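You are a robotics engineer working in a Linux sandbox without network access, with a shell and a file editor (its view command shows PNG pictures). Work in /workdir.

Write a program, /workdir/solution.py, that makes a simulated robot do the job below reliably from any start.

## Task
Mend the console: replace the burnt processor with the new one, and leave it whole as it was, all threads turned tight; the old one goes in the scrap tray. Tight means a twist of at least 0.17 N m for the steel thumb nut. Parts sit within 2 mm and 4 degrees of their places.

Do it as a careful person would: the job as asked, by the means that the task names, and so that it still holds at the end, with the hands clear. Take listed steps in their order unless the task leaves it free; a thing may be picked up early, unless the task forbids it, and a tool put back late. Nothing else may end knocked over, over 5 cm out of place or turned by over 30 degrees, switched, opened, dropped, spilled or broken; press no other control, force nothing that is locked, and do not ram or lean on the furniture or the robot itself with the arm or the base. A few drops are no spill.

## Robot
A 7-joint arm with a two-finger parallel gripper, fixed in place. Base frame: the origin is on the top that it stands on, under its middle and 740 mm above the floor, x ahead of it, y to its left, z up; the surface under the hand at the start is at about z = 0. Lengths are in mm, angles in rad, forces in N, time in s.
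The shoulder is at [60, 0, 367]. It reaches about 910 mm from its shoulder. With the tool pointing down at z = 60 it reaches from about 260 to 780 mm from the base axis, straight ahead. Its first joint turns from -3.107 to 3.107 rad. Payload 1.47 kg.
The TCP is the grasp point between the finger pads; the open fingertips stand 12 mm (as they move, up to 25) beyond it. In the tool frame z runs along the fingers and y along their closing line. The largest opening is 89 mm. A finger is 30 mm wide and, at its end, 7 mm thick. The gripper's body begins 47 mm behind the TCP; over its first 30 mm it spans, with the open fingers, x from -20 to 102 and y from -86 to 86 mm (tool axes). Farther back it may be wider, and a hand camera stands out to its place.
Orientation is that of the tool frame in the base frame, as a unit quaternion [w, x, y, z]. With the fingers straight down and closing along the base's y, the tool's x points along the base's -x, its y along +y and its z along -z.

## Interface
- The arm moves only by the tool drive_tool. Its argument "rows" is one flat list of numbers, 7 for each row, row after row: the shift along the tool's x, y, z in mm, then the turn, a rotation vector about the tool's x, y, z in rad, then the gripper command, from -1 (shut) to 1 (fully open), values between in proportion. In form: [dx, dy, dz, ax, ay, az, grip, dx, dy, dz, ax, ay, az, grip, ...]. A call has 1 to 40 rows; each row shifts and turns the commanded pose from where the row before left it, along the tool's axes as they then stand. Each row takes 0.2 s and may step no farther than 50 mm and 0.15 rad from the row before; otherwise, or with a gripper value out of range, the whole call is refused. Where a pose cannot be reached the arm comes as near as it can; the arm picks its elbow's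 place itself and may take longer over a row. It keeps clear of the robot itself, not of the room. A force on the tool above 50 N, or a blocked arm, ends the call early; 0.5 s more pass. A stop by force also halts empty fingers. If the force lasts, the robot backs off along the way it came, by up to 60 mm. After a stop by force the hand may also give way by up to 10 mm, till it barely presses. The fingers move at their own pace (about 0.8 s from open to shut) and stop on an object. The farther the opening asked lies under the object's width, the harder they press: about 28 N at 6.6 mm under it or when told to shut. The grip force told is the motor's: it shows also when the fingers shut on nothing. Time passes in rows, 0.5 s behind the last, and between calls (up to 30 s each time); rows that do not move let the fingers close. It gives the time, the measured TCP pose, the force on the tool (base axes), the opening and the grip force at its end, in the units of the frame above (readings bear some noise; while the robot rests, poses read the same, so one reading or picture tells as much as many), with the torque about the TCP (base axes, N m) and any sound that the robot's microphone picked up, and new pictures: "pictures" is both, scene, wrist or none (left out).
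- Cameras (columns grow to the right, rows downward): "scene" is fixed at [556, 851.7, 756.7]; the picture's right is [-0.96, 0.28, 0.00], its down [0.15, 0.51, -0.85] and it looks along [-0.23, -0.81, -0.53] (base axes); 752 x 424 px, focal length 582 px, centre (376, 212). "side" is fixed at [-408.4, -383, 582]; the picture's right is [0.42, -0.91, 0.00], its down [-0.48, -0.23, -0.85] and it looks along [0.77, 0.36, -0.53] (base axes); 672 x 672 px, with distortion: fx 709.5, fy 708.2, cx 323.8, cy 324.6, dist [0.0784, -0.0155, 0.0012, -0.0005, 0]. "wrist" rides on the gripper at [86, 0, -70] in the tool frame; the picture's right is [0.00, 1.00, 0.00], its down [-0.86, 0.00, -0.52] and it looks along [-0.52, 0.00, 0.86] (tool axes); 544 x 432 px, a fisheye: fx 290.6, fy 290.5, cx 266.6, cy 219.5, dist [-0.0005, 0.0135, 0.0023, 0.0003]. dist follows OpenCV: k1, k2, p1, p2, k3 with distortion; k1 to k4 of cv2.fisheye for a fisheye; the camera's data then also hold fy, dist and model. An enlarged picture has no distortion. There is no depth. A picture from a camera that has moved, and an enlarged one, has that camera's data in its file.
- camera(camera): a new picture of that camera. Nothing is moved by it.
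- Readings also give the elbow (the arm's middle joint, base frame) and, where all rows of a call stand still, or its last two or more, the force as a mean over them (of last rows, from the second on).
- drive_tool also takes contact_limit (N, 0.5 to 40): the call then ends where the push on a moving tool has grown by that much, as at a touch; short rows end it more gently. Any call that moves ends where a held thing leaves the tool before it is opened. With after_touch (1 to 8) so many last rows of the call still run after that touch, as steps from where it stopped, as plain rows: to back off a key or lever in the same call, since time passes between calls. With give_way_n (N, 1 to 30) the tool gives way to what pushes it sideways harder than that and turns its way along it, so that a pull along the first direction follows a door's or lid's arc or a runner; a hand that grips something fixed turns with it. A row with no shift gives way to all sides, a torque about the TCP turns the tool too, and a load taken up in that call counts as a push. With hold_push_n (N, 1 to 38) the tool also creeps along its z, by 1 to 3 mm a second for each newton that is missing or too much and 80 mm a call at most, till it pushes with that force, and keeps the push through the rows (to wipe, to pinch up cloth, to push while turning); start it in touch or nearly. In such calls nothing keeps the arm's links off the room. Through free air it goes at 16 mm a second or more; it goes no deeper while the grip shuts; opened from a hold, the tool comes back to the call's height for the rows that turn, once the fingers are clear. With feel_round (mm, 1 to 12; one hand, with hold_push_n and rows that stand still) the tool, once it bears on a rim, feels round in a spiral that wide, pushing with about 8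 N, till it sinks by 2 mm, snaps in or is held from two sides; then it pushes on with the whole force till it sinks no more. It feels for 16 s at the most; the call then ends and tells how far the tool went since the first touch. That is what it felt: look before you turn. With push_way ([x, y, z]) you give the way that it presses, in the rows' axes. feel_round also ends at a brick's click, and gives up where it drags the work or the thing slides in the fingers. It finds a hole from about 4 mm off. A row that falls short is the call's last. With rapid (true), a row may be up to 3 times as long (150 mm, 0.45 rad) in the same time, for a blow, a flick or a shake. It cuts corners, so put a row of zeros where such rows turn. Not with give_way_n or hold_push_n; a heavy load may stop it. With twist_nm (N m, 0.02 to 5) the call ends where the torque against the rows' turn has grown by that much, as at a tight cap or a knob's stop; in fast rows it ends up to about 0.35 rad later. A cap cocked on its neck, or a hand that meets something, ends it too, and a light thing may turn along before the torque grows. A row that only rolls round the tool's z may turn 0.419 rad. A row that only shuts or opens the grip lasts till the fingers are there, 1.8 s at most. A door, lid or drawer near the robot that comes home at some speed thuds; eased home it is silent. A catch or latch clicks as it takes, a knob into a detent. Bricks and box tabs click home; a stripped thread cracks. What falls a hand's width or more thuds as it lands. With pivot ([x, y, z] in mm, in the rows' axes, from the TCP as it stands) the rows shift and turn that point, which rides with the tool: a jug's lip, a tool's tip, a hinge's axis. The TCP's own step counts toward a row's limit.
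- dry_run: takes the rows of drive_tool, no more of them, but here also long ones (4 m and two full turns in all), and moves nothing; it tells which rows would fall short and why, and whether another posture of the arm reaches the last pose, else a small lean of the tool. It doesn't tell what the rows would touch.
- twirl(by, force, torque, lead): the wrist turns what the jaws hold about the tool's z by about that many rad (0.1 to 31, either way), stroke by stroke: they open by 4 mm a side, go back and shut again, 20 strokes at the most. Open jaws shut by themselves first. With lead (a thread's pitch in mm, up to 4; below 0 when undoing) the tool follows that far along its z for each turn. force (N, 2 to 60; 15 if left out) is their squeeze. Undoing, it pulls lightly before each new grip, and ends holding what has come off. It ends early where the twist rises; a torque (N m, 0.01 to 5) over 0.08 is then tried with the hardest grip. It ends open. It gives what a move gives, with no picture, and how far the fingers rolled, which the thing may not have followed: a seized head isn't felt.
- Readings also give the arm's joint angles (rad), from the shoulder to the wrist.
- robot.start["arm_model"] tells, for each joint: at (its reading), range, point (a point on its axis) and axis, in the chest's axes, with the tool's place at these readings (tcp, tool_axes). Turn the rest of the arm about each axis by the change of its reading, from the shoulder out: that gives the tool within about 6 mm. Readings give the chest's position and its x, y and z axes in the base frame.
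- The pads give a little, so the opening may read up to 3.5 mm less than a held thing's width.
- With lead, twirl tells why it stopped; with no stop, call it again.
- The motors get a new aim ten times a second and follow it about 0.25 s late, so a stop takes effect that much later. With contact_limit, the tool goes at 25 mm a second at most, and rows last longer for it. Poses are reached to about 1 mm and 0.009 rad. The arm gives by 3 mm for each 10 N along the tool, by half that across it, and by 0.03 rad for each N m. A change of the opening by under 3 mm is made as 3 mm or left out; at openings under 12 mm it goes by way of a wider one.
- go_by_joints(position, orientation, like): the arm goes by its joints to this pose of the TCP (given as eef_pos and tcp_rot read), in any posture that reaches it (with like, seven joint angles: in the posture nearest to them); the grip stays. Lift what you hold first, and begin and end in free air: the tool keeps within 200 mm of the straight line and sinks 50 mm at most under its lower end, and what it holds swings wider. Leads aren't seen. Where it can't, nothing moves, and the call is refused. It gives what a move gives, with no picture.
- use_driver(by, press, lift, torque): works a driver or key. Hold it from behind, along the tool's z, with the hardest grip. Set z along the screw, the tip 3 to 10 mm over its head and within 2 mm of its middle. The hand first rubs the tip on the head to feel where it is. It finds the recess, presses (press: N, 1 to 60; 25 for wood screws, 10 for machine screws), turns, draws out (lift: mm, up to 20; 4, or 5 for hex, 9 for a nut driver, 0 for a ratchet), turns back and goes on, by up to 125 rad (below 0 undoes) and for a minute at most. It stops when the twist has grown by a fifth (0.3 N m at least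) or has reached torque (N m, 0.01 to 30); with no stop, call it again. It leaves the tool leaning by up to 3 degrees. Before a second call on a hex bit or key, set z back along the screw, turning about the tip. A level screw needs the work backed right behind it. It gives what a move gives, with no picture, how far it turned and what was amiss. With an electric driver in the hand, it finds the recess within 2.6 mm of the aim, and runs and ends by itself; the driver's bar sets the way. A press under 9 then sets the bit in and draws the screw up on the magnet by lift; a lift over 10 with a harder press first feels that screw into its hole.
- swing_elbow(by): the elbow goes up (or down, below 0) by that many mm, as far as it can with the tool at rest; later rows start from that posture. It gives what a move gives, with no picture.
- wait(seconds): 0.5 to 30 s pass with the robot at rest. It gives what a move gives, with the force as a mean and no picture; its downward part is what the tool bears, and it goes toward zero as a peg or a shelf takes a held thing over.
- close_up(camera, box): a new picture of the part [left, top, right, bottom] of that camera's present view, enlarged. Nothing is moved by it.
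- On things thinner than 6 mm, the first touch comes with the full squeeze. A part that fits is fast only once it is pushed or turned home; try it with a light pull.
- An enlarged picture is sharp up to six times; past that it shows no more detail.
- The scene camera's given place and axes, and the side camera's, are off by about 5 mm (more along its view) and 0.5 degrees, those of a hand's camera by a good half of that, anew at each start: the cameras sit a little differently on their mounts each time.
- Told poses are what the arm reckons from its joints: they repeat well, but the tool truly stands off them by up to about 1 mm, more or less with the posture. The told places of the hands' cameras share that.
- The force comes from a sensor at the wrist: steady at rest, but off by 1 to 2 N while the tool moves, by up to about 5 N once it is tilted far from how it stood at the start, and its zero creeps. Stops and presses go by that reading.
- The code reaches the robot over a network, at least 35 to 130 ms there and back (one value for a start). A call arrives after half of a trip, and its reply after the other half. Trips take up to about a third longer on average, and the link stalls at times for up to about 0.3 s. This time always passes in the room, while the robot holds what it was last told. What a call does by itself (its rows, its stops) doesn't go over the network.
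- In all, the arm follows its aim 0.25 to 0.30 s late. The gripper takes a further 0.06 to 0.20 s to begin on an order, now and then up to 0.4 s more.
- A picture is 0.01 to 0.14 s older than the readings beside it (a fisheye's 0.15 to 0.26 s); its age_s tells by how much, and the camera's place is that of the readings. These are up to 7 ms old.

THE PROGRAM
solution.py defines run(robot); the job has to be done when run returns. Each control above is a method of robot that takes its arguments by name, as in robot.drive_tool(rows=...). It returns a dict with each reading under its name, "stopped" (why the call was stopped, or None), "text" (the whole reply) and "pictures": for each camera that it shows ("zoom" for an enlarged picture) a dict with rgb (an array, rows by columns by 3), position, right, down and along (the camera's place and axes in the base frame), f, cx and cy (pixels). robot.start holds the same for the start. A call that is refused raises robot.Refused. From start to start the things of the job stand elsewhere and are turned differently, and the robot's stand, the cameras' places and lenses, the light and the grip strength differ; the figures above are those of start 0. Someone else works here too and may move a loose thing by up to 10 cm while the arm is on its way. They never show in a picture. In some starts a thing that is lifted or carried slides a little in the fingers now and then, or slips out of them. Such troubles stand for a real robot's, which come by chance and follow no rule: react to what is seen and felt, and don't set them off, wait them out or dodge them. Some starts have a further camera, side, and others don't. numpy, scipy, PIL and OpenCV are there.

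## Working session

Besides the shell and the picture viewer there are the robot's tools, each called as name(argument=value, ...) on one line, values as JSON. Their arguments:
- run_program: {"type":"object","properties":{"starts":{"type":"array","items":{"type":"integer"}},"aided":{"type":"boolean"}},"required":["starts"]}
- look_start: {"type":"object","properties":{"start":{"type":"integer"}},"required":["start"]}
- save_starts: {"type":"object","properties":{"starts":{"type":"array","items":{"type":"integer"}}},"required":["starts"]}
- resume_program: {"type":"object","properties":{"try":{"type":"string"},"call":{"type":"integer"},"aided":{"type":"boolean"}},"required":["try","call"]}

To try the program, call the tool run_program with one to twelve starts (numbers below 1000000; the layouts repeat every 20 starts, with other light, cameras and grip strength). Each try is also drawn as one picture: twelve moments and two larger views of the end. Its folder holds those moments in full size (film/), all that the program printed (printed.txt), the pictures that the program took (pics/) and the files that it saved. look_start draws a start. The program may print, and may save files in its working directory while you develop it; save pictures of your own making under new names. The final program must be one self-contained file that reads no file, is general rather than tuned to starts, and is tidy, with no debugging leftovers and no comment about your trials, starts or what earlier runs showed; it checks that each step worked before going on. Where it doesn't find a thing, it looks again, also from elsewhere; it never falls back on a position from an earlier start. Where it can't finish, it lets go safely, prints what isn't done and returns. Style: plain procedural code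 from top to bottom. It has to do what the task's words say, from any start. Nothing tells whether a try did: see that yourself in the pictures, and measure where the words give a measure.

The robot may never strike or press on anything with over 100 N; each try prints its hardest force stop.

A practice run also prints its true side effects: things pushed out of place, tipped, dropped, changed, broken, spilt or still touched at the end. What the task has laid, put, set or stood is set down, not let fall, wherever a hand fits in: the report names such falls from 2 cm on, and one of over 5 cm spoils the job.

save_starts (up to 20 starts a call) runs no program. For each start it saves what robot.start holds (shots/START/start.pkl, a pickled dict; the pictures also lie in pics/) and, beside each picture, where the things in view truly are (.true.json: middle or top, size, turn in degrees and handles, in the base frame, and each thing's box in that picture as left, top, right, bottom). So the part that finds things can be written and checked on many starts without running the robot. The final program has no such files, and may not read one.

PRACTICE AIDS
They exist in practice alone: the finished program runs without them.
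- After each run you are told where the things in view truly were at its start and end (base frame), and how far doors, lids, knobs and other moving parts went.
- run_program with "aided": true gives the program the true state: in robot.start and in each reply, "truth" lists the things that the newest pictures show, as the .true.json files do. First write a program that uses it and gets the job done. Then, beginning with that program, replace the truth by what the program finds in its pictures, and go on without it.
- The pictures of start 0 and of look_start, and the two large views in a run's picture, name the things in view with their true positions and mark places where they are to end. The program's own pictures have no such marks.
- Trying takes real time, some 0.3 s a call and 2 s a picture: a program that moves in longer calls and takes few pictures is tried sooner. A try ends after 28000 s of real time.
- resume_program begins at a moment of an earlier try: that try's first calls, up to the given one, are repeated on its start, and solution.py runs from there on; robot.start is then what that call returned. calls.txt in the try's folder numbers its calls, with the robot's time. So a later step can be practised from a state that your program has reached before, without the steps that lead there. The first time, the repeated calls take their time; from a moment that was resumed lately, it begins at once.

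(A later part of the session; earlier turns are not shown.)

```bash
cd /workdir && cat src/d_shapes.py src/e_arm.py src/f_look.py
```

```text
# ---------------------------------------------------------------- the shapes of things
# A shape's origin is under its middle. Its boxes (x, y and z ranges) tell what it hides.

def tip_length(opening):
    """How far the fingertips stand beyond the TCP; they swing on links of 55 mm."""
    return np.sqrt(55 ** 2 - (opening / 2 - 8.9) ** 2) - 30.0


def hand_boxes(opening):
    """Boxes round the fingers and the gripper's body, in the tool frame."""
    y, z = opening / 2, tip_length(opening)
    right = np.array([[-16, 16, y - 0.5, y + 9, z - 22, z], [-16, 16, y - 0.5, y + 14, z - 40, z - 20],
                      [-17, 17, y - 0.5, y + 24, z - 60, z - 38], [-18, 18, y - 3, 90, -60, z - 54]])
    left = right[:, [0, 1, 3, 2, 4, 5]] * [1, 1, -1, -1, 1, 1]
    return np.vstack([right, left, [[-40, 36, -70, 70, -120, -56]]])


def make_shape(edges, boxes, colours, period, keyed=False):
    """colours are pairs of a colour and spots that have it; period is the least turn that leaves its outline alike."""
    edges = np.vstack(edges)
    return dict(edges=edges, boxes=np.array(boxes, float), period=period, keyed=keyed, levels=(0,),
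                radius=np.hypot(edges[:, 0], edges[:, 1]).max(),
                colours=[(colour, np.array(spots, float)) for colour, spots in colours])


def console_shape():
    """The origin is midway between the studs, x runs along them, and the socket's key is at +x, +y."""
    edges = [outline(rectangle(0, -14, 111.8, 74.85), 24.3, -1, gap=6),
             outline(rectangle(0, -14, 109.9, 72.95), 16.4, 1, gap=6),
             outline(rectangle(54.9, -67.25, 44.8, 14.85), 29, 1, gap=3),
             outline(rectangle(-55, -73.9, 36, 1.1), 28.3, 1, gap=5),
             outline([(31.05, 31.05), (14.9, 31.05), (31.05, 14.9)], 16.4, 1, gap=1.5)]
    boxes = [[-115, 115, 61, 64, 0, 24], [-115, 115, -92, -89, 0, 24], [112, 115, -92, 64, 0, 24],
             [-115, -112, -92, 64, 0, 24], [10, 100, -82, -52, 16, 29], [-96, -14, -79, -69, 16, 28]]
    for side in (1, -1):
        edges += [silhouette(rectangle(side * 87.9, y, 10.35, 3), 16.4, 18.9, -1) for y in range(-20, 37, 14)]
        edges += [ring(side * 102.9, y, 2.45, 17.35, 1, -1, 10) for y in (52, -79.9)]
        edges += [outline(ring(side * STUD_X, 0, 6, 0, count=12, first=0)[::2, :2], 28.6, 1, gap=1.5),
                  ring(side * STUD_X, 0, 1.3, STUD_TOP, count=8)]
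        boxes.append([side * STUD_X - 2.6, side * STUD_X + 2.6, -2.6, 2.6, 16, STUD_TOP - 1])
    board = [(x, y, 16.4) for x in (-90, -70, -45, 45, 70, 90) for y in (-38, 46)]
    return make_shape(edges, boxes, [("green", board)], 2 * np.pi)


def fan_shape():
    half = [(40, -9), (66, -9), (66, 9), (40, 9), (25, 25), (-25, 25)]
    corners = half + [(-x, -y) for x, y in half]
    edges = [outline(corners, 15, wall=-1, gap=2), ring(0, 0, 22.75, 15, -1, count=32)]
    edges += [line(corners[i], corners[i + 1], 11.9, wall=1, gap=2) for i in (0, 1, 2, 6, 7, 8)]
    edges += [ring(x, 0, 3, 15, count=12) for x in (STUD_X, -STUD_X)]
    edges += [ring(0, 0, r + 0.8 * side, 14.9, side, count=12) for r in (6.95, 12.45, 17.9) for side in (1, -1)]
    boxes = [[-66, 66, -9, 9, 12, 14.5], [-25, 25, -25, 25, 0, 14.5], [-33, 33, -17, 17, 12, 14.5]]
    blue = [(i * x, k * y, 15) for x, y in ((30, 5), (28, 13), (21, 20), (38, 4), (46, 4)) for i in (1, -1) for k in (1, -1)]
    return make_shape(edges, boxes, [("blue", blue)], np.pi)


def sink_shape():
    edges, boxes = [], [[-26, 26, -26, 26, 0, 25.2]]
    for side in (1, -1):
        ear = side * np.array([(26, -8), (64, -8), (64, 8), (26, 8)])
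        edges += [ring(side * STUD_X, 0, 6.45, 37, count=24), ring(side * STUD_X, 0, 3.45, 37, -1)]
        edges += [line(ear[i], ear[i + 1], 3.6) for i in range(3)]
        edges += [line((x + 0.7 * side, -26 * side), (x + 0.7 * side, 26 * side), 25.55, 1, gap=10)
                  for x in np.linspace(-25.5, 25.5, 13)]
        boxes += [[side * STUD_X - 6, side * STUD_X + 6, -6, 6, 0, 36.5], [*sorted(ear[:2, 0]), -7.5, 7.5, 0, 3]]
    return make_shape(edges, boxes, [], np.pi)


def nut_shape():
    edges = [ring(0, 0, 12.17, 13, count=48), ring(0, 0, 12.17, 4.25, wall=1, count=48), ring(0, 0, 2.72, 13, -1, count=20)]
    boxes = [[-8.5, 8.5, -8.5, 8.5, 0, 13], [-11.5, 11.5, -3.5, 3.5, 4, 13], [-3.5, 3.5, -11.5, 11.5, 4, 13]]
    return make_shape(edges, boxes, [("grey", ring(0, 0, 7.5, 13)[:, :3])], 0)


def processor_shape(body_colour):
    """The cut corner with its gold mark is at +x, +y."""
    edges = [silhouette([(21.95, -21.95), (21.95, 16), (16, 21.95), (-21.95, 21.95), (-21.95, -21.95)], 3.9, 7.8, gap=2),
             outline(rectangle(0, 0, 12.8, 12.8), 9, gap=2),
             outline([(20.5, 8.9), (20.5, 17.3), (17.3, 20.5), (8.9, 20.5)], 8.1, gap=1.2)]
    return make_shape(edges, [[-21, 21, -21, 21, 4, 7.5]], [(body_colour, ring(0, 0, 18.5, 8, count=4, first=0)[:, :3])], np.pi / 2, True)


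def tray_shape():
    edges = [silhouette(rectangle(0, 0, 45.2, 45.2), 0, 21.5, gap=4), outline(rectangle(0, 0, 42.2, 42.2), 21.5, -1, gap=4)]
    return make_shape(edges, [[-45, 45, -45, 45, 0, 3]], [("red", outline(rectangle(0, 0, 36, 36), 15, gap=15)[:, :3])], np.pi / 2)


def whole_shape(console, fan):
    """The console with the fan on it, as it shows from afar."""
    lift = np.array([0, 0, 55, 0, 0, 0, 0])
    edges = [console["edges"][np.abs(console["edges"][:, :2]).max(1) > 60], fan["edges"][:150] + lift]
    colours = console["colours"] + [(colour, spots + lift[:3]) for colour, spots in fan["colours"]]
    return make_shape(edges, [*console["boxes"], [-26, 26, -26, 26, 16, 69]], colours, 2 * np.pi)


# seat: the place in the console; hold: the TCP's height over the origin in a grasp; width: across the fingers;
# entry: how far over the seat the part first meets its studs or socket; half: the room that it needs on the bench;
# levels: the heights at which it may rest (bench, tray floor, foam pad)
NUT = dict(nut_shape(), hold=28.0, width=24.5, entry=13.0, half=(22, 32))
PROCESSOR = dict(seat=pose([0, 0, 20]), hold=24.0, width=44.0, entry=4.0, half=(36, 42))
THINGS = {"console": console_shape(),
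          "tray": tray_shape(),
          "first nut": dict(NUT, seat=pose([STUD_X, 0, 70])),
          "second nut": dict(NUT, seat=pose([-STUD_X, 0, 70])),
          "fan": dict(fan_shape(), seat=pose([0, 0, 55]), hold=25.5, width=50.0, entry=16.0, half=(70, 46)),
          "heat sink": dict(sink_shape(), seat=pose([0, 0, 29]), hold=31.0, width=52.0, entry=54.0, half=(70, 46)),
          "burnt processor": dict(processor_shape("brown"), levels=(0, 4), **PROCESSOR),
          "new processor": dict(processor_shape("purple"), levels=(0, 10), **PROCESSOR)}
NUTS = ("first nut", "second nut")
WHOLE_CONSOLE = whole_shape(THINGS["console"], THINGS["fan"])

# ---------------------------------------------------------------- moving the arm

def hand_pose(xyz, heading, lean=0.0):
    """The fingers down, the camera's side toward the heading; lean swings the fingertips that way."""
    return pose(xyz, heading) @ motion(turn=[np.pi, 0, 0]) @ motion(turn=[0, lean, 0])


def heading_of(tool):
    return np.arctan2(tool[0, 1], -tool[1, 1])


def lean_of(tool):
    return np.arctan2(tool[2, 0], -tool[2, 2])


def polar(point):
    """Radius and bearing about the arm's first joint."""
    x, y = point[0] - SHOULDER[0], point[1] - SHOULDER[1]
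    return np.hypot(x, y), np.arctan2(y, x)


def from_polar(radius, bearing, z):
    return np.array([SHOULDER[0] + radius * np.cos(bearing), SHOULDER[1] + radius * np.sin(bearing), z])


def roll_of(tool):
    """The last joint's angle at this pose, with the elbow up."""
    return wrap(polar(tool[:3, 3])[1] - heading_of(tool))


def in_reach(tool):
    """Whether the wrist joint, which is 247 mm behind the TCP and 76 mm off the tool's axis, is in the arm's span."""
    way, along = apply(tool, [0, 0, -247]) - SHOULDER, tool[:3, 2]
    return np.hypot(way @ along, np.linalg.norm(np.cross(way, along)) - 76) < 644


def note(reply):
    w, x, y, z = reply["tcp_rot"]
    STATE["tool"] = motion(reply["eef_pos"], Rotation.from_quat([x, y, z, w]).as_rotvec())
    STATE["width"], STATE["joints"] = reply["grip_width"], reply["joint angles"]
    return reply


def grip_command():
    return float(np.clip(2 * STATE["opening"] / FULL_OPENING - 1, -1, 1))


def drive(robot, targets, step=45.0, **options):
    """Moves the tool in straight lines through the poses; tells whether it got there."""
    rows, passed = [], [STATE["aim"]]
    for target in targets:
        shift = target[:3, 3] - passed[-1][:3, 3]
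        turn = Rotation.from_matrix(passed[-1][:3, :3].T @ target[:3, :3]).as_rotvec()
        count = int(max(np.linalg.norm(shift) / step, np.linalg.norm(turn) / 0.14)) + 1
        for _ in range(count):
            row = np.r_[passed[-1][:3, :3].T @ shift, turn] / count
            rows.append([*map(float, row), grip_command()])
            passed.append(passed[-1] @ motion(row[:3], row[3:]))
    for first in range(0, len(rows), 40):
        reply = note(robot.drive_tool(rows=sum(rows[first:first + 40], []), **options))
        if reply["stopped"] or any(key.startswith("out of reach") for key in reply):
            STATE["aim"] = STATE["tool"]
            return False
    in_step = np.linalg.norm(passed[-1][:3, 3] - STATE["tool"][:3, 3]) < 3.5
    STATE["aim"] = passed[-1] if in_step else STATE["tool"]
    return True


def stand(robot, rows=2, **options):
    """Rows that do not move: the fingers go to their opening, or the tool pushes as the options ask."""
    reply = note(robot.drive_tool(rows=[0, 0, 0, 0, 0, 0, grip_command()] * rows, **options))
    if options or reply["stopped"]:
        STATE["aim"] = STATE["tool"]


def set_fingers(robot, opening):
    STATE["opening"] = opening
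    stand(robot, 1)


def rise(robot, height):
    if STATE["aim"][2, 3] < height - 1:
        drive(robot, [raised(STATE["aim"], height - STATE["aim"][2, 3])], 30)


def travel(robot, target, height):
    """Goes up to the height, round the base to above the target, and down to it; tells whether it got there."""
    height = max(height, target[2, 3], STATE["aim"][2, 3])
    start = STATE["aim"]
    roll = STATE["joints"][6] + wrap(roll_of(start) - STATE["joints"][6])
    a = np.array([*polar(start[:3, 3]), roll, lean_of(start)])
    b = np.array([*polar(target[:3, 3]), roll_of(target), lean_of(target)])
    count = int(max(np.hypot(b[0] - a[0], max(a[0], b[0]) * (b[1] - a[1])) / 43, np.abs(b - a)[1:].sum() / 0.135)) + 1
    way = [hand_pose(from_polar(radius, bearing, height), bearing - roll, lean)
           for radius, bearing, roll, lean in np.linspace(a, b, count + 1)]
    return drive(robot, [*way, target])


def line_up(robot, target):
    """Brings the measured pose onto a target close by; the arm heeds small corrections only as part of a move."""
    drive(robot, [target], 15)
    for _ in range(4):
        note(robot.wait(seconds=0.5))
        turn = Rotation.from_matrix(target[:3, :3] @ STATE["tool"][:3, :3].T).as_rotvec()
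        if distance(target, STATE["tool"]) < 0.35 and abs(turn[2]) < 0.005:
            break
        aim = motion(turn=0.8 * turn) @ STATE["aim"]
        aim[:3, 3] = STATE["aim"][:3, 3] + 0.8 * (target[:3, 3] - STATE["tool"][:3, 3])
        drive(robot, [raised(aim, 3), aim])


def lower(robot, by, limit, step=4.0):
    """Goes straight down till a touch; tells how far short of the whole way it stopped."""
    goal = STATE["tool"][2, 3] - by
    drive(robot, [raised(STATE["aim"], -by)], step, contact_limit=limit)
    return STATE["tool"][2, 3] - goal


def raise_elbow(robot):
    """Brings the arm into its plain posture, with the elbow up."""
    if abs(STATE["joints"][2]) < 0.3:
        return
    aim = STATE["aim"]
    x, y, z, w = map(float, Rotation.from_matrix(aim[:3, :3]).as_quat())
    plain = [float(polar(aim[:3, 3])[1]), -0.2, 0.0, 2.1, 0.0, 1.1, float(roll_of(aim))]
    try:
        note(robot.go_by_joints(position=aim[:3, 3].tolist(), orientation=[w, x, y, z], like=plain))
    except robot.Refused:
        note(robot.swing_elbow(by=300))

# ---------------------------------------------------------------- finding things

def place_of(name):
    """Where a thing is thought to be: in the hand, on its seat or on its own."""
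    if name == STATE["held"]:
        return STATE["tool"] @ STATE["in_hand"]
    if name in STATE["seated"]:
        return STATE["places"]["console"] @ THINGS[name]["seat"]
    return STATE["places"][name]


def others(name):
    """The known things but this one, as pairs of shape and pose."""
    return [(THINGS[other], place_of(other)) for other in STATE["places"] if other != name]


def covers_for(name):
    return [(shape["boxes"], T) for shape, T in others(name)]


def hand_view(picture):
    return dict(make_view(picture, True), hand=[(hand_boxes(STATE["width"]), STATE["tool"])])


def look_wide(robot):
    note(robot.wait(seconds=0.5))
    return hand_view(robot.camera(camera="wrist")["pictures"]["wrist"])


def look_at(robot, shape, T, margin=12.0):
    """An enlarged picture of the hand camera round the shape at T."""
    note(robot.wait(seconds=0.5))
    lens = dict(STATE["lens"], told=STATE["tool"] @ STATE["mount"])
    points = apply(T, shape["edges"][::3, :3])
    pixels = project(lens, np.vstack([points + margin * step for step in np.vstack([np.eye(3)[:2], -np.eye(3)[:2]])]))
    low, high = (np.clip(corner, (70, 8), (470, 408)) for corner in (pixels.min(0), pixels.max(0)))
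    half = np.clip((high - low).max() / 2, 45, 175)
    middle = np.clip((low + high) / 2, half, np.array(lens["rgb"].shape[1::-1]) - half)
    box = [int(x) for x in (*(middle - half), *(middle + half))]
    return hand_view(robot.close_up(camera="wrist", box=box)["pictures"]["zoom"])


def coloured_right(view, shape, T):
    """Whether a small thing, whose edges alone could deceive, shows its colour at T."""
    if shape["radius"] > 50:
        return True
    colour, spots = shape["colours"][0]
    points = apply(T, spots)
    pixels = project(view, points)
    pixels = pixels[inside(view, pixels) & ~behind(view, points, view["hand"])].astype(int)
    return len(pixels) > 0 and has_colour(view["rgb"], colour)[pixels[:, 1], pixels[:, 0]].mean() > 0.3


def turns_of(shape):
    """The yaws at which the shape is sought."""
    return np.arange(0, shape["period"], max(3.5 / shape["radius"], 0.05)) if shape["period"] else np.zeros(1)


def best_fit(view, shape, guesses, spread, covers, least=0.6):
    """The pose near one of the guesses that the picture confirms best, or None."""
    fits = [fit_pose(view, shape, T, spread, covers) for T in guesses]
    fits = [(T, share) for T, share in fits if share > least and coloured_right(view, shape, T)]
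    return max(fits, key=lambda fit: fit[1])[0] if fits else None


def at_rest(view, shape, T, covers):
    """The pose made exact by the level that the thing lies on, where the picture bears that out."""
    ray = T[:3, 3] - camera_pose(view)[:3, 3]
    drop = min((level - T[2, 3] for level in shape["levels"]), key=abs)
    if abs(drop) > 0.03 * abs(ray[2]):
        return T
    guess = pose(T[:3, 3] + ray * drop / ray[2], yaw_of(T))
    flat, share = fit_pose(view, shape, guess, (2, 2, 0.05, 0.001, 0.001, 0.03), covers, (2, 1.5, 0.8))
    return flat if share > agreement(view, shape, T, covers) - 0.15 else T


def find_in(view, name, guess, reach, spread=LOOSE):
    """The pose of a thing that the picture shows within reach of the guess, or None."""
    shape, covers = THINGS[name], covers_for(name)
    T = None if shape["keyed"] else best_fit(view, shape, [guess], spread, covers, 0.8)
    if T is None:
        yaws = np.linspace(-0.4, 0.4, 41) if name == "console" else wrap(turns_of(shape), shape["period"] or 1)
        guesses = [guess, *scan(view, shape, guess, reach, yaws, 3)]
        if shape["keyed"]:
            guesses = [T @ pose([0, 0, 0], k * np.pi / 2) for T in guesses for k in range(4)]
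        else:
            guesses += [guess @ pose([x, y, 0]) for x, y in ring(0, 0, 6, 0, count=8)[:, :2]]
        T = best_fit(view, shape, guesses, spread, covers)
    return T if T is None or name == "console" else at_rest(view, shape, T, covers)


def sight(robot, name, guess, reach, spread=LOOSE):
    """Looks from where the hand is for a thing within reach of the guess; gives its pose or None."""
    return find_in(look_at(robot, THINGS[name], guess, reach), name, guess, reach, spread)


def levelled(T):
    return pose(T[:3, 3], yaw_of(T))


def viewpoint(point, heading, height):
    """A pose in reach from which the hand camera sees the point."""
    radius, bearing = polar(point)
    lean = np.clip((radius - 680) / 250, 0, 0.7)
    if lean > 0 or abs(wrap(bearing - heading)) > 2.2:
        heading = bearing
    return hand_pose(from_polar(np.clip(radius, 200 if height < 200 else 280, 690), bearing, height), heading, lean)


def find_console(robot):
    """Takes the fixed cameras' word for where the console is, and looks there from above."""
    views = [make_view(picture, camera == "wrist") for camera, picture in robot.start["pictures"].items()]
    for attempt in range(4):
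        fits = [fit_pose(view, WHOLE_CONSOLE, T, (8, 8, 5, 0.01, 0.01, 0.08), reaches=(8, 5, 3, 2)) for view in views
                for T in scan(view, WHOLE_CONSOLE, pose([*SHOULDER[:2], 0]), 720, np.arange(0, 2 * np.pi, 0.1), 3)]
        for guess, _ in sorted(fits, key=lambda fit: -fit[1])[:2]:
            travel(robot, viewpoint(guess[:3, 3], yaw_of(guess), OVERVIEW_HEIGHT + 40), OVERVIEW_HEIGHT + 70)
            raise_elbow(robot)
            view = look_at(robot, WHOLE_CONSOLE, guess, 100)
            guesses = scan(view, WHOLE_CONSOLE, pose([*guess[:2, 3], 0]), 180, np.arange(0, 2 * np.pi, 0.05))
            T = best_fit(view, WHOLE_CONSOLE, guesses, (5, 5, 3, 0.005, 0.005, 0.05), ())
            if T is not None:
                return pose([*T[:2, 3], 0], yaw_of(T))
        radius, bearing = polar(STATE["aim"][:3, 3])
        travel(robot, viewpoint(from_polar(350, bearing + 0.5 * (-1) ** attempt, 0), bearing, 420), 420)
        views = [look_wide(robot)] + [make_view(robot.camera(camera=camera)["pictures"][camera], False)
                                      for camera in robot.start["pictures"] if camera != "wrist"]
    raise Stuck("the console was not found")


def track_console(robot):
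    """Measures the console anew from where the hand is; tells whether it is where it was thought to be."""
    before = STATE["places"]["console"]
    T = sight(robot, "console", before, 15, (3, 3, 0.5, 0.002, 0.002, 0.03))
    if T is None:
        T = sight(robot, "console", before, 120, (3, 3, 1, 0.003, 0.003, 0.05))
    if T is None:
        T = search(robot, "console")
    STATE["places"]["console"] = levelled(T)
    return distance(T, before) < 6 and abs(wrap(yaw_of(T) - yaw_of(before))) < 0.1


def fit_mount(views):
    """Fits the hand camera's error and the console's place to the views; tells whether they all agree."""
    console = place_of("console")
    seen = [find_in(view, "console", console, 20, (5, 5, 5, 0.01, 0.01, 0.03)) for view in views]
    if any(T is None for T in seen):
        return False
    parts = [(name, np.linalg.inv(console) @ place_of(name)) for name in ("console", "fan", *NUTS)]

    def placed(x):
        STATE["mount_error"] = motion(x[:3], x[3:6])
        STATE["places"]["console"] = console @ pose([x[6], x[7], 0], x[8])
        return place_of("console")

    def gaps(x):
        return np.concatenate([edge_gaps(match, shape, placed(x) @ seat) for match, shape, seat in matches])

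    x = np.zeros(9)
    for tolerance, reach in ((10, 1.5), (1, 1.5), (0.3, 1), (0.3, 0.8)):
        matches = [(match_edges(view, THINGS[name], T @ seat, reach, covers_for(name)), THINGS[name], seat)
                   for view, T in zip(views, seen) for name, seat in parts]
        x = robust_fit(gaps, x, (3, 3, 4, 0.006, 0.006, 0.006, 6, 6, 0.03), tolerance)
        seen = [placed(x)] * len(views)
    return all(agreement(view, THINGS["console"], placed(x), covers_for("console")) > 0.6 for view in views)


def calibrate(robot):
    """Finds how the hand camera sits on its mount, from views of the console with the hand turned several ways."""
    for attempt in range(3):
        console, views = place_of("console"), []
        for height, turn in ((230, 0.0), (160, -2.0), (160, 0.9), (160, 0.0)):
            travel(robot, viewpoint(console[:3, 3], yaw_of(console) + turn + 0.2 * attempt, height), height)
            views.append(look_at(robot, THINGS["console"], console))
        if fit_mount(views):
            return
        STATE["mount_error"] = np.eye(4)
        STATE["places"]["console"] = find_console(robot)
    raise Stuck("the hand camera could not be calibrated")


def spot_in(robot, view, name, centre):
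    """Seeks a thing in a wide picture and checks each likely place in an enlarged one; gives its pose or None."""
    shape = THINGS[name]
    twins = [STATE["places"][other] for other in NUTS if name in NUTS and other != name and other not in STATE["seated"]]
    for level in (0,) if name in ("console", "tray") else (3, 18):
        for guess in scan(view, shape, pose([*centre[:2], level], yaw_of(place_of("console"))), 330, turns_of(shape)):
            if not coloured_right(view, shape, guess) or fit_pose(view, shape, guess, LOOSE)[1] < 0.35:
                continue
            T = sight(robot, name, guess, 12)
            if T is not None and all(distance(T, twin) > 15 for twin in twins):
                if name in STATE["places"] and shape["period"] == np.pi:
                    T = T @ pose([0, 0, 0], np.pi * round((yaw_of(STATE["places"][name]) - yaw_of(T)) / np.pi))
                return T
    return None


def lookouts():
    """Points round the console from above which the whole work place is seen."""
    return apply(place_of("console"), [(190, 60, 0), (-120, 60, 0), (40, 190, 0), (-300, 20, 0), (230, -40, 0), (0, 0, 0)])


def search(robot, name):
    """Looks for a thing from several places, first where it was last."""
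    last = [STATE["places"][name][:3, 3]] if name in STATE["places"] else []
    for point in [*last, *lookouts()]:
        travel(robot, viewpoint(point, yaw_of(place_of("console")), 230), 230)
        T = spot_in(robot, look_wide(robot), name, point)
        if T is not None:
            return T
    raise Stuck(f"the {name} was not found")


def bench_in(view):
    """Which cells of the bench's map the picture shows bare."""
    half, frame = (MAP_HALF, MAP_HALF), STATE["map_frame"]
    rgb, seen = top_view(view, frame, half, MAP_STEP, 0)
    gx, gy = gradients(np.log(rgb + 10), 0.8)
    smooth = np.hypot(gx, gy).max(2) < 0.03
    grey = (rgb.min(2) > 0.86 * rgb.max(2)) & (rgb.mean(2) > 70) & (rgb.mean(2) < 200)
    seen &= np.linalg.norm(grid_points(frame, half, MAP_STEP, 0) - camera_pose(view)[:3, 3], axis=2) < 2 * view["told"][2, 3]
    return smooth & grey & (cv2.erode(seen.astype(np.uint8), np.ones((5, 5), np.uint8)) > 0)


def cells_near(points, radius):
    """The cells of the bench's map within the radius of the points' hull."""
    cells = np.round((apply(np.linalg.inv(STATE["map_frame"]), points)[:, :2] + MAP_HALF) / MAP_STEP).astype(np.int32)
    mask = cv2.fillConvexPoly(np.zeros(STATE["bench"].shape, np.uint8), cv2.convexHull(cells), 1)
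    return cv2.distanceTransform(1 - mask, cv2.DIST_L2, 3) * MAP_STEP <= radius


def survey(robot):
    """Finds the tray and the new processor, and maps where the bench is bare and where nothing tall can stand."""
    STATE["map_frame"], bare = place_of("console"), False
    for point in lookouts()[:3]:
        travel(robot, viewpoint(point, yaw_of(place_of("console")), OVERVIEW_HEIGHT), OVERVIEW_HEIGHT)
        view = look_wide(robot)
        bare = bare | bench_in(view)
        for name in ("new processor", "tray"):
            T = None if name in STATE["places"] else spot_in(robot, view, name, point)
            if T is not None:
                STATE["places"][name] = levelled(T)
    for name in ("new processor", "tray"):
        if name not in STATE["places"]:
            STATE["places"][name] = levelled(search(robot, name))
    _, patches = cv2.connectedComponents(cv2.morphologyEx(bare.astype(np.uint8), cv2.MORPH_OPEN, np.ones((5, 5), np.uint8)))
    rim = np.round((outline(rectangle(0, -14, 135, 98), 0)[:, :2] + MAP_HALF) / MAP_STEP).astype(int)
    STATE["bench"] = np.isin(patches, patches[rim[:, 1], rim[:, 0]]) & (patches > 0)
    known = [cells_near(apply(T, shape["edges"][:, :3]), 45) for shape, T in others(None)]
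    STATE["low"] = np.any([STATE["bench"], *known], 0)
```

```bash
cd /workdir && cat src/g_handle.py src/h_job.py; cat dbg.py build.py
```

```text
# ---------------------------------------------------------------- taking and putting

def offset_from_seat(name, T):
    """How far a part at T is off its seat: sideways, upward, and in angle."""
    shape = THINGS[name]
    off = np.linalg.inv(place_of("console") @ shape["seat"]) @ T
    turn = wrap(yaw_of(off), 2 * np.pi if shape["keyed"] else shape["period"]) if shape["period"] else 0.0
    return np.linalg.norm(off[:2, 3]), off[2, 3], max(abs(turn), tilt_of(off))


def sight_on_seat(robot, name):
    """Looks for a part on its seat, or a little over it; gives its pose or None."""
    shape = THINGS[name]
    seat = place_of("console") @ shape["seat"]
    view = look_at(robot, shape, seat)
    spread = (0.2, 0.2, 3, 0.005, 0.005, 0.005) if name in NUTS else (1, 1, 2, 0.02, 0.02, 0.02)
    T = best_fit(view, shape, [raised(seat, up) for up in (0, 3, 6)], spread, covers_for(name))
    return T if T is not None and offset_from_seat(name, T)[0] < 3 else None


def locate(robot, name):
    """Goes over a thing and measures where it is now, wherever it has got to."""
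    for _ in range(6):
        guess = place_of(name)
        heading = heading_of(grasps(name, guess)[0]) if "hold" in THINGS[name] else yaw_of(place_of("console"))
        travel(robot, viewpoint(guess[:3, 3], heading, TRAVEL_HEIGHT), TRAVEL_HEIGHT)
        if name in STATE["seated"]:
            if not track_console(robot):
                continue
            T = sight_on_seat(robot, name)
            if T is not None:
                return T
            STATE["seated"].remove(name)
            STATE["places"][name] = guess
        T = sight(robot, name, guess, 25)
        if T is None:
            T = spot_in(robot, look_wide(robot), name, guess[:3, 3])
        STATE["places"][name] = search(robot, name) if T is None else T
        if T is not None and distance(T, guess) < 20:
            return T
    raise Stuck(f"the {name} could not be located")


def crowded(tool, opening, name):
    """Whether the hand, coming down to this pose, would meet a known thing other than the named one."""
    boxes = np.vstack([hand_boxes(opening), [[30, 104, -30, 30, -120, -47], [-40, 36, -86, 86, -120, -47]]])
    points = np.vstack([apply(T, shape["edges"][:, :3]) for shape, T in others(name)])
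    local = apply(np.linalg.inv(tool), np.vstack([points - [0, 0, down] for down in (0, 15, 30)]))[:, None]
    return ((local > boxes[:, 0::2] - 1) & (local < boxes[:, 1::2] + 1)).all(2).any()


def seat_pose(name, in_hand):
    """The tool's pose when a part, held in this way, is on its seat."""
    shape, console = THINGS[name], place_of("console")
    seat = console @ shape["seat"]
    if name in NUTS:
        tool = hand_pose(seat[:3, 3], yaw_of(console))
        return pose(-tool[:3, :3] @ in_hand[:3, 3]) @ tool
    tool = seat @ np.linalg.inv(in_hand)
    if not shape["keyed"] and abs(roll_of(tool)) > 2.2:
        tool = seat @ pose([0, 0, 0], np.pi) @ np.linalg.inv(in_hand)
    return tool


def suits_seat(name, in_hand):
    """Whether a part held in this way can go onto its seat with the hand upright and the fingers clear of the studs."""
    tool = seat_pose(name, in_hand)
    return -in_hand[2, 2] > np.cos(0.15) and abs(wrap(heading_of(tool) - yaw_of(place_of("console")), np.pi)) < 0.3


def grasps(name, T):
    """The tool poses in which the hand may take a part at T, the best first."""
    shape, options = THINGS[name], []
    tip = tip_length(shape["width"])
    for turn in np.arange(0, 2 * np.pi - 0.01, shape["period"] or np.pi / 6):
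        heading = (yaw_of(T) if shape["period"] else yaw_of(place_of("console"))) + turn
        for lean in (0, 0.25, 0.4, 0.5, 0.6, 0.7, 0.85):
            over = shape["hold"] + 15 * np.sin(lean) - tip * (1 - np.cos(lean))
            tool = hand_pose([*T[:2, 3], max(T[2, 3], 0.4) + over], heading, lean)
            if in_reach(tool):
                break
        in_hand = np.linalg.inv(tool) @ T
        roll = max(abs(roll_of(tool)), abs(roll_of(seat_pose(name, in_hand))) if suits_seat(name, in_hand) else 2.8)
        cost = roll + 0.1 * abs(wrap(turn)) + 3 * lean + 5 * (abs(roll_of(tool)) > 2.7) + 20 * (not in_reach(tool))
        options.append((cost + 10 * crowded(tool, shape["width"] + GAP, name), tool))
    return [tool for _, tool in sorted(options, key=lambda option: option[0])]


def reach_for(robot, name):
    """Brings the open fingers down round a part; gives the part's pose."""
    blocked = 0
    while blocked < 4:
        STATE["opening"] = THINGS[name]["width"] + (GAP if blocked < 2 else GAP / 2)
        T = locate(robot, name)
        options = grasps(name, T)
        tool = options[0] if name in STATE["seated"] else options[blocked % 2]
        travel(robot, raised(tool, TRAVEL_HEIGHT - tool[2, 3]), TRAVEL_HEIGHT)
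        if drive(robot, [raised(tool, 20)], 5, contact_limit=5):
            line_up(robot, raised(tool, 20))
            if lower(robot, STATE["tool"][2, 3] - tool[2, 3], 4) < 1.5:
                return T
        blocked += 1
        rise(robot, TRAVEL_HEIGHT)
    raise Stuck(f"the fingers could not get round the {name}")


def holding():
    """Whether the part is still in the fingers; if it is not, it is noted as lying below them."""
    name = STATE["held"]
    if name is not None and abs(STATE["width"] - THINGS[name]["width"]) > 5:
        T = place_of(name)
        STATE["places"][name], STATE["held"] = pose([*T[:2, 3], 0], yaw_of(T)), None
    return STATE["held"] is not None


def measure_held(robot, spread=(0.3, 0.3, 3)):
    """Measures how the part sits in the fingers, in which it may have slid down; tells whether it is there."""
    if not holding():
        return False
    name = STATE["held"]
    shape = THINGS[name]
    view, guess = look_at(robot, shape, place_of(name)), STATE["tool"] @ STATE["as_gripped"]
    tilt = 0.005 if name in NUTS else 0.03
    T, share = fit_pose(view, shape, guess, (*spread, tilt, tilt, 0.02), covers_for(name))
    if share < 0.8:
        slid = [pose([0, 0, -down]) @ STATE["tool"] @ motion([x, 0, 0]) @ STATE["as_gripped"]
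                for x in (0, -4, 4) for down in (-3, 2, 6)]
        T = best_fit(view, shape, [T, *slid], (2, 2, 3, tilt, tilt, 0.02), covers_for(name))
    if T is not None:
        STATE["in_hand"] = np.linalg.inv(STATE["tool"]) @ T
    return holding()


def lift(robot, name, T):
    """Raises the gripped part, which was at T, clear of everything; tells whether it came along."""
    STATE["seated"].discard(name)
    STATE["places"][name], STATE["held"] = T, name
    STATE["in_hand"] = STATE["as_gripped"] = np.linalg.inv(STATE["tool"]) @ T
    measure_held(robot, (2, 2, 0.2))
    STATE["as_gripped"] = STATE["in_hand"]
    for limit in (6, 10, 15):
        if not holding() or lower(robot, STATE["tool"][2, 3] - TRAVEL_HEIGHT, limit, 5) > -2:
            break
    if holding() and STATE["tool"][2, 3] > TRAVEL_HEIGHT - 3:
        return True
    let_go(robot, THINGS[name]["width"])
    STATE["places"][name] = T
    if offset_from_seat(name, T)[0] < 3:
        STATE["seated"].add(name)
    return False


def pick(robot, name):
    T = reach_for(robot, name)
    set_fingers(robot, 0)
    return lift(robot, name, T)


def let_go(robot, width):
    if STATE["held"] is not None:
        STATE["places"][STATE["held"]] = place_of(STATE["held"])
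    STATE["held"] = None
    set_fingers(robot, width + 10)
    lower(robot, STATE["tool"][2, 3] - TRAVEL_HEIGHT, 6, 5)


def carry_over(robot, tool):
    """Carries the held part to above a tool pose; tells whether it got there with the part."""
    return travel(robot, raised(tool, TRAVEL_HEIGHT - tool[2, 3]), TRAVEL_HEIGHT) & holding()


def set_down(robot, T):
    """Lowers the held part to T until it bears, and lets it go unless it bears on something higher; tells whether it did."""
    name = STATE["held"]
    if carry_over(robot, T @ np.linalg.inv(STATE["in_hand"])) and measure_held(robot):
        if drive(robot, [raised(T @ np.linalg.inv(STATE["in_hand"]), 12)], 5, contact_limit=4):
            if lower(robot, 18, 3, 2) > 9:
                measure_held(robot)
            if holding() and place_of(name)[2, 3] < T[2, 3] + 4:
                let_go(robot, THINGS[name]["width"])
                return True
    holding()
    rise(robot, TRAVEL_HEIGHT)
    return False


def shrunk(cells, half):
    """The cells round which a rectangle of these half sizes fits among the given cells."""
    room = np.ones([2 * int(size / MAP_STEP) + 1 for size in half[::-1]], np.uint8)
    return cv2.erode(cells.astype(np.uint8), room, borderValue=0) > 0


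def bare_spots(name, margin):
    """The points of the bench's map, in its frame, with room for a part and the hand; the nearest first."""
    free = STATE["bench"].copy()
    for other, T in others(STATE["held"]):
        free &= ~cells_near(apply(T, other["edges"][:, :3]), 6)
    free = shrunk(free, np.add(THINGS[name]["half"], margin)) & shrunk(STATE["low"], (50 + margin, 85 + margin))
    spots = grid_points(np.eye(4), (MAP_HALF, MAP_HALF), MAP_STEP, 0)[::2, ::2][free[::2, ::2]]
    radius = polar(apply(STATE["map_frame"], spots).T)[0]
    spots = spots[(radius > 250 + 300 * lean_of(STATE["aim"])) & (radius < 670)]
    return spots[np.argsort(np.linalg.norm(spots, axis=1))]


def leaves_room(name, spot, large_spots):
    """Whether the large parts that are still to come off find places with this part at the spot."""
    waiting, half = len(STATE["seated"] & {"fan", "heat sink"}), np.array(THINGS["fan"]["half"])
    rest = large_spots[(np.abs(large_spots - spot)[:, :2] > half + THINGS[name]["half"] + 10).any(1), :2]
    return waiting == 0 or len(rest) > 0 and (waiting == 1 or (np.ptp(rest, axis=0) > 2 * half + 10).any())


def free_place(name):
    """The nearest place on the bench for the held part, a roomy one if there is one; or None."""
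    shape, frame = THINGS[name], STATE["map_frame"]
    for margin, thrifty in ((14, True), (7, True), (0, True), (0, False)):
        large_spots = bare_spots("fan", margin)
        for spot in bare_spots(name, margin):
            if thrifty and not leaves_room(name, spot, large_spots):
                continue
            turns = [frame @ pose(spot, turn) for turn in np.arange(0, 2 * np.pi - 0.01, shape["period"] or np.pi / 12)]
            tools = [T @ np.linalg.inv(STATE["in_hand"]) for T in turns]
            for T, tool in sorted(zip(turns, tools), key=lambda pair: abs(wrap(heading_of(pair[1]) - yaw_of(frame)))):
                if name == "new processor" and abs(roll_of(hand_pose(T[:3, 3], yaw_of(T)))) > 2.2:
                    continue
                if abs(roll_of(tool)) < 2.4 and not crowded(tool, shape["width"] + 2 * GAP, name):
                    return T
    return None


def park(robot, name):
    """Sets the held part down on a bare place of the bench, unless it slips out on the way."""
    for _ in range(8):
        T = free_place(name)
        if T is None:
            break
        if set_down(robot, T) or not holding():
            return
        STATE["bench"] &= ~cells_near(T[None, :3, 3], 20)
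    raise Stuck(f"there was no free place for the {name}")


def put_in_tray(robot, name):
    """Sets the held part down in the middle of the tray, unless it slips out on the way."""
    for attempt in range(4):
        tray = levelled(locate(robot, "tray"))
        turns = [pose([*tray[:2, 3], 4], yaw_of(tray) + k * np.pi / 2) for k in range(4)]
        tools = [T @ np.linalg.inv(STATE["in_hand"]) for T in turns]
        costs = [abs(roll_of(tool) + 0.5) + 10 * crowded(tool, 54, name) for tool in tools]
        if not holding() or set_down(robot, turns[np.argsort(costs)[attempt % 2]]):
            return
    raise Stuck(f"the {name} could not be set down in the tray")


def put_on_seat(robot, name):
    """Fits the held part onto its studs or into its socket, and lets it go there; tells whether it did."""
    shape = THINGS[name]
    rest = 7.0 if name in NUTS else 1.5
    for _ in range(5):
        if not carry_over(robot, seat_pose(name, STATE["in_hand"])) or not track_console(robot) or not measure_held(robot):
            if not holding():
                return False
            continue
        if not suits_seat(name, STATE["in_hand"]):
            break
        if drive(robot, [raised(seat_pose(name, STATE["in_hand"]), shape["entry"] + 6)], 5, contact_limit=4):
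            if track_console(robot) and measure_held(robot):
                line_up(robot, raised(seat_pose(name, STATE["in_hand"]), shape["entry"] + 3))
                for feel in (2, 4, 0):
                    lower(robot, offset_from_seat(name, place_of(name))[1] + 3, 4, 2)
                    if not holding() or offset_from_seat(name, place_of(name))[1] < rest or not feel:
                        break
                    stand(robot, 4, hold_push_n=8, feel_round=feel)
                if holding() and offset_from_seat(name, place_of(name))[1] < rest:
                    if shape["keyed"]:
                        lower(robot, 6, 12, 1)
                    let_go(robot, shape["width"])
                    return True
        if not holding():
            let_go(robot, shape["width"])
            return False
        lower(robot, STATE["tool"][2, 3] - TRAVEL_HEIGHT, 10, 5)
    park(robot, name)
    return False

# ---------------------------------------------------------------- the steps of the job

def twirl(robot, by, torque):
    """Turns the nut between the fingers along its thread; gives the reply's text."""
    reply = note(robot.twirl(by=by, lead=PITCH * np.sign(by), force=25, torque=torque))
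    STATE["aim"], STATE["opening"] = STATE["tool"], STATE["width"]
    return reply["text"]


def unscrew(robot, name):
    """Turns a nut off its stud and lifts it; tells whether it is in the hand."""
    for _ in range(8):
        T = reach_for(robot, name)
        if name not in STATE["seated"]:
            set_fingers(robot, 0)
            return lift(robot, name, T)
        in_hand = np.linalg.inv(STATE["tool"]) @ T
        if "come off" in twirl(robot, -31, 0.6):
            set_fingers(robot, 0)
            return lift(robot, name, STATE["tool"] @ in_hand)
    raise Stuck(f"the {name} did not come off")


def on_bench(T):
    return abs(T[2, 3]) < 3 and tilt_of(T) < 0.1


def take_off(robot, name):
    """Takes a part off the console and leaves it on the bench."""
    for _ in range(6):
        if unscrew(robot, name) if name in NUTS and name in STATE["seated"] else pick(robot, name):
            park(robot, name)
        if name not in STATE["seated"] and on_bench(locate(robot, name)):
            return
    raise Stuck(f"the {name} could not be taken off")


def in_tray(T):
    off = np.linalg.inv(levelled(place_of("tray"))) @ T
    return np.abs(off[:2, 3]).max() < 24 and T[2, 3] < 9


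def scrap(robot, name):
    """Brings a part into the scrap tray, unless it lies there."""
    for _ in range(6):
        if name not in STATE["seated"]:
            locate(robot, "tray")
            if in_tray(locate(robot, name)):
                return
        if pick(robot, name):
            put_in_tray(robot, name)
    raise Stuck(f"the {name} did not get into the tray")


def sits_right(robot, name):
    """Looks whether a part is on its seat; a nut may still be high on its thread."""
    STATE["seated"].add(name)
    T = locate(robot, name)
    aside, over, turn = offset_from_seat(name, T)
    if aside < 1.8 and over < (8 if name in NUTS else 1.8) and turn < 0.06:
        STATE["seated"].add(name)
        return True
    STATE["seated"].discard(name)
    STATE["places"][name] = T
    return False


def put_on(robot, name):
    """Brings a part from where it lies onto its seat."""
    for _ in range(8):
        if pick(robot, name):
            if not suits_seat(name, STATE["in_hand"]):
                park(robot, name)
            elif put_on_seat(robot, name) and sits_right(robot, name):
                return
    raise Stuck(f"the {name} could not be fitted")


def grip_seated_nut(robot, name):
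    """Brings the open fingers round a nut on its stud, putting it back there if need be; gives its height over its seat."""
    T = reach_for(robot, name)
    if name not in STATE["seated"]:
        let_go(robot, THINGS[name]["width"])
        put_on(robot, name)
        T = reach_for(robot, name)
    return offset_from_seat(name, T)[1]


def run_down(robot, name):
    """Turns a nut down until it is just over the fan, so that the fan stays level while the other is tightened."""
    for _ in range(8):
        over = grip_seated_nut(robot, name)
        if over < 0.8:
            return
        twirl(robot, min((over - 0.4) * 2 * np.pi / PITCH, 31), 0.05)
    raise Stuck(f"the {name} did not run down its thread")


def tighten(robot, name):
    """Turns a nut down until it is tight on the fan."""
    for _ in range(10):
        grip_seated_nut(robot, name)
        text = twirl(robot, 31, TIGHTENING_TORQUE)
        slipped_at = re.search(r"at about ([\d.]+) N m", text)
        if "rose to the torque" in text or slipped_at and float(slipped_at[1]) > LEAST_TORQUE:
            if offset_from_seat(name, locate(robot, name))[1] < 1.5:
                return
    raise Stuck(f"the {name} did not get tight")


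def get_ready(robot):
    """Finds the console and everything else that the job needs."""
    STATE["places"]["console"] = find_console(robot)
    STATE["seated"] = {"fan", "heat sink", "burnt processor", *NUTS}
    STATE["places"].update({name: place_of(name) for name in STATE["seated"]})
    calibrate(robot)
    survey(robot)


def withdraw(robot):
    """Sets down what is still held and takes the hand clear."""
    try:
        if holding():
            rise(robot, TRAVEL_HEIGHT)
            park(robot, STATE["held"])
    except Stuck:
        lower(robot, STATE["tool"][2, 3] - 20, 3)
        let_go(robot, STATE["width"])
    rise(robot, 250)


def run(robot):
    note(robot.start)
    lens = make_view(robot.start["pictures"]["wrist"], True)
    STATE.update(aim=STATE["tool"], opening=FULL_OPENING, lens=lens, mount=np.linalg.inv(STATE["tool"]) @ lens["told"],
                 mount_error=np.eye(4), places={}, seated=set(), held=None)
    steps = [(take_off, "first nut"), (take_off, "second nut"), (take_off, "fan"), (take_off, "heat sink"),
             (scrap, "burnt processor"), (put_on, "new processor"), (put_on, "heat sink"), (put_on, "fan"),
             (put_on, "first nut"), (run_down, "first nut"), (put_on, "second nut"), (tighten, "second nut"),
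             (tighten, "first nut"), (tighten, "second nut"), (scrap, "burnt processor")]
    try:
        get_ready(robot)
        while steps:
            step, name = steps[0]
            step(robot, name)
            steps.pop(0)
        print("The console is mended, and the burnt processor is in the scrap tray.")
    except (Stuck, robot.Refused) as trouble:
        print(f"Stopped: {trouble}. Not done:", ", ".join(f"{step.__name__.replace('_', ' ')} {name}" for step, name in steps))
    withdraw(robot)


# ======== development logging (not part of the final program)
import time as _time, traceback as _tb
_LOG = open("log.txt", "w"); _D = dict(depth=0, t=0.0, n=0, truth={})
def _f(x):
    if isinstance(x, np.ndarray) and x.shape == (4, 4):
        if x[2, 2] < -0.3: return f"H({x[0,3]:.1f},{x[1,3]:.1f},{x[2,3]:.1f} h{np.degrees(heading_of(x)):.1f} l{np.degrees(lean_of(x)):.1f})"
        return f"P({x[0,3]:.1f},{x[1,3]:.1f},{x[2,3]:.1f} y{np.degrees(yaw_of(x)):.1f} t{np.degrees(tilt_of(x)):.1f})"
    if isinstance(x, np.ndarray): return str(np.round(x, 1).tolist()) if x.size < 8 else "arr"
    if isinstance(x, (float, np.floating)): return f"{x:.2f}"
    if isinstance(x, dict): return ""
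    if isinstance(x, (list, tuple)): return "[" + " ".join(_f(y) for y in x[:6]) + "]" if len(x) < 7 else f"[{len(x)}]"
    if isinstance(x, (str, int, bool, np.bool_)) or x is None: return str(x)[:40]
    return ""
def _log(s): _LOG.write(f"{_D['n']:4d} {_D['t']:6.1f} " + "." * _D["depth"] + s + "\n"); _LOG.flush()
def _wrap(name, head=False, extra=None):
    fn = globals()[name]
    def w(*a, **k):
        sig = " ".join(s for s in map(_f, a[:3]) if s)
        if head: _log(f"> {name} {sig}")
        _D["depth"] += 1
        try: r = fn(*a, **k)
        finally: _D["depth"] -= 1
        _log(f"< {name} {sig} = {_f(r)} {extra(r, *a) if extra else ''}")
        return r
    w.__name__ = name
    globals()[name] = w
_TN = {"fan": "cooling fan", "first nut": "steel thumb nut", "second nut": "steel thumb nut", "console": "open console", "tray": "scrap tray"}
def _tr(name): return " ".join(f"T{t.get('centre', t.get('top'))}y{t['yaw']}t{t.get('tilt')}" for t in _D["truth"].get(_TN.get(name, name), []))
for _n in ("find_console", "survey", "take_off", "scrap", "put_on", "tighten", "run_down", "pick", "unscrew", "park", "put_in_tray", "put_on_seat", "search", "withdraw"): _wrap(_n, True)
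_wrap("calibrate", True, lambda r, *a: f"{np.round(STATE['mount_error'][:3,3],2)} {np.round(Rotation.from_matrix(STATE['mount_error'][:3,:3]).as_rotvec()*1000,1)} {_f(place_of('console'))} {_tr('fan')}")
for _n in ("locate", "sight_on_seat"): _wrap(_n, False, lambda r, robot, name: f"q{_D.get('q')} " + _tr(name))
_wrap("sight", False, lambda r, robot, name, *a: f"q{_D.get('q')}")
for _n in ("spot_in", "free_place", "sits_right", "lift", "set_down", "reach_for"): _wrap(_n)
_wrap("measure_held", False, lambda r, *a: f"{np.round(STATE['in_hand'][:3,3],2)} {np.round(Rotation.from_matrix(STATE['in_hand'][:3,:3]@np.diag([1,-1,-1])).as_rotvec()*1000)} w{STATE['width']} q{_D.get('q')}")
_wrap("line_up", False, lambda r, robot, T: f"err {np.round(STATE['tool'][:3,3]-T[:3,3],2)} {np.round(Rotation.from_matrix(STATE['tool'][:3,:3]@T[:3,:3].T).as_rotvec()*1000)}")
_wrap("lower", False, lambda r, *a: f"{_f(STATE['tool'])} F{_D['F']} " + (_f(offset_from_seat(STATE['held'], place_of(STATE['held']))) if STATE['held'] else ""))
_sv = survey
def survey(robot):
    import pickle
    _sv(robot); pickle.dump({k: v for k, v in STATE.items() if k != "lens"}, open("state.pkl", "wb"))
_ag, _lw = agreement, look_at
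def agreement(*a):
    q = _ag(*a); _D["q"] = (_D.get("q") or [])[-5:] + [round(float(q), 2)]; return q
def look_at(*a, **k): _D["q"] = []; return _lw(*a, **k)
class _Robot:
    def __init__(s, r): s.r = r; s.start = r.start; s.Refused = r.Refused
    def __getattr__(s, name):
        def call(**k):
            _D["n"] += 1
            try: r = getattr(s.r, name)(**k)
            except s.Refused as e: _log(f"REFUSED {name} {e}"); raise
            _D["t"] = r.get("time", _D["t"]); _D["F"] = r.get("ft_force", _D.get("F"))
            if r.get("truth"):
                for t in r["truth"]: _D["truth"][t["name"]] = [u for u in r["truth"] if u["name"] == t["name"]]
            skip = ("time", "eef_pos", "tcp_rot", "ft_", "mean force", "grip_w", "grasp_f", "joint", "elbow", "chest", "stops so far", "taken", "picture")
            ex = [l.replace("the force on the tool changed by as much as was asked; the commanded pose now lies on the row's line as far as the tool got", "touch")[:230] for l in r["text"].split("\n") if l and not l.startswith(skip)]
            if name in ("twirl", "go_by_joints", "swing_elbow", "dry_run") or (name == "drive_tool" and (ex or "hold_push_n" in k)):
                _log(f"! {name} {({a: b for a, b in k.items() if a in ('by', 'feel_round', 'hold_push_n', 'contact_limit')})} {r.get('eef_pos')} w{r.get('grip_width')} F{r.get('ft_force')} j{np.round(r.get('joint angles', [0]*7), 1)[[2,6]]} " + " | ".join(ex))
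            return r
        return call
_run = run
def run(robot):
    try: _run(_Robot(robot))
    except Exception: _log(_tb.format_exc()); print(_tb.format_exc()[-600:])
    import pickle; pickle.dump({k: v for k, v in STATE.items() if k != "lens"}, open("end.pkl", "wb"))
    if "bench" in STATE: cv2.imwrite("bench.png", STATE["bench"].astype(np.uint8)[::-1] * 255)
    print("t", _D["t"], "calls", _D["n"])
import glob,sys
s='\n'.join(open(f).read().rstrip('\n')+'\n\n' for f in sorted(glob.glob('/workdir/src/*.py'))).rstrip('\n')+'\n'
if len(sys.argv)>1: s+=open('/workdir/dbg.py').read()
for f in sys.argv[2:]: s+=open(f).read()
open('/workdir/solution.py','w').write(s); compile(s,'solution.py','exec'); print(len(s.split('\n')),'lines')
```

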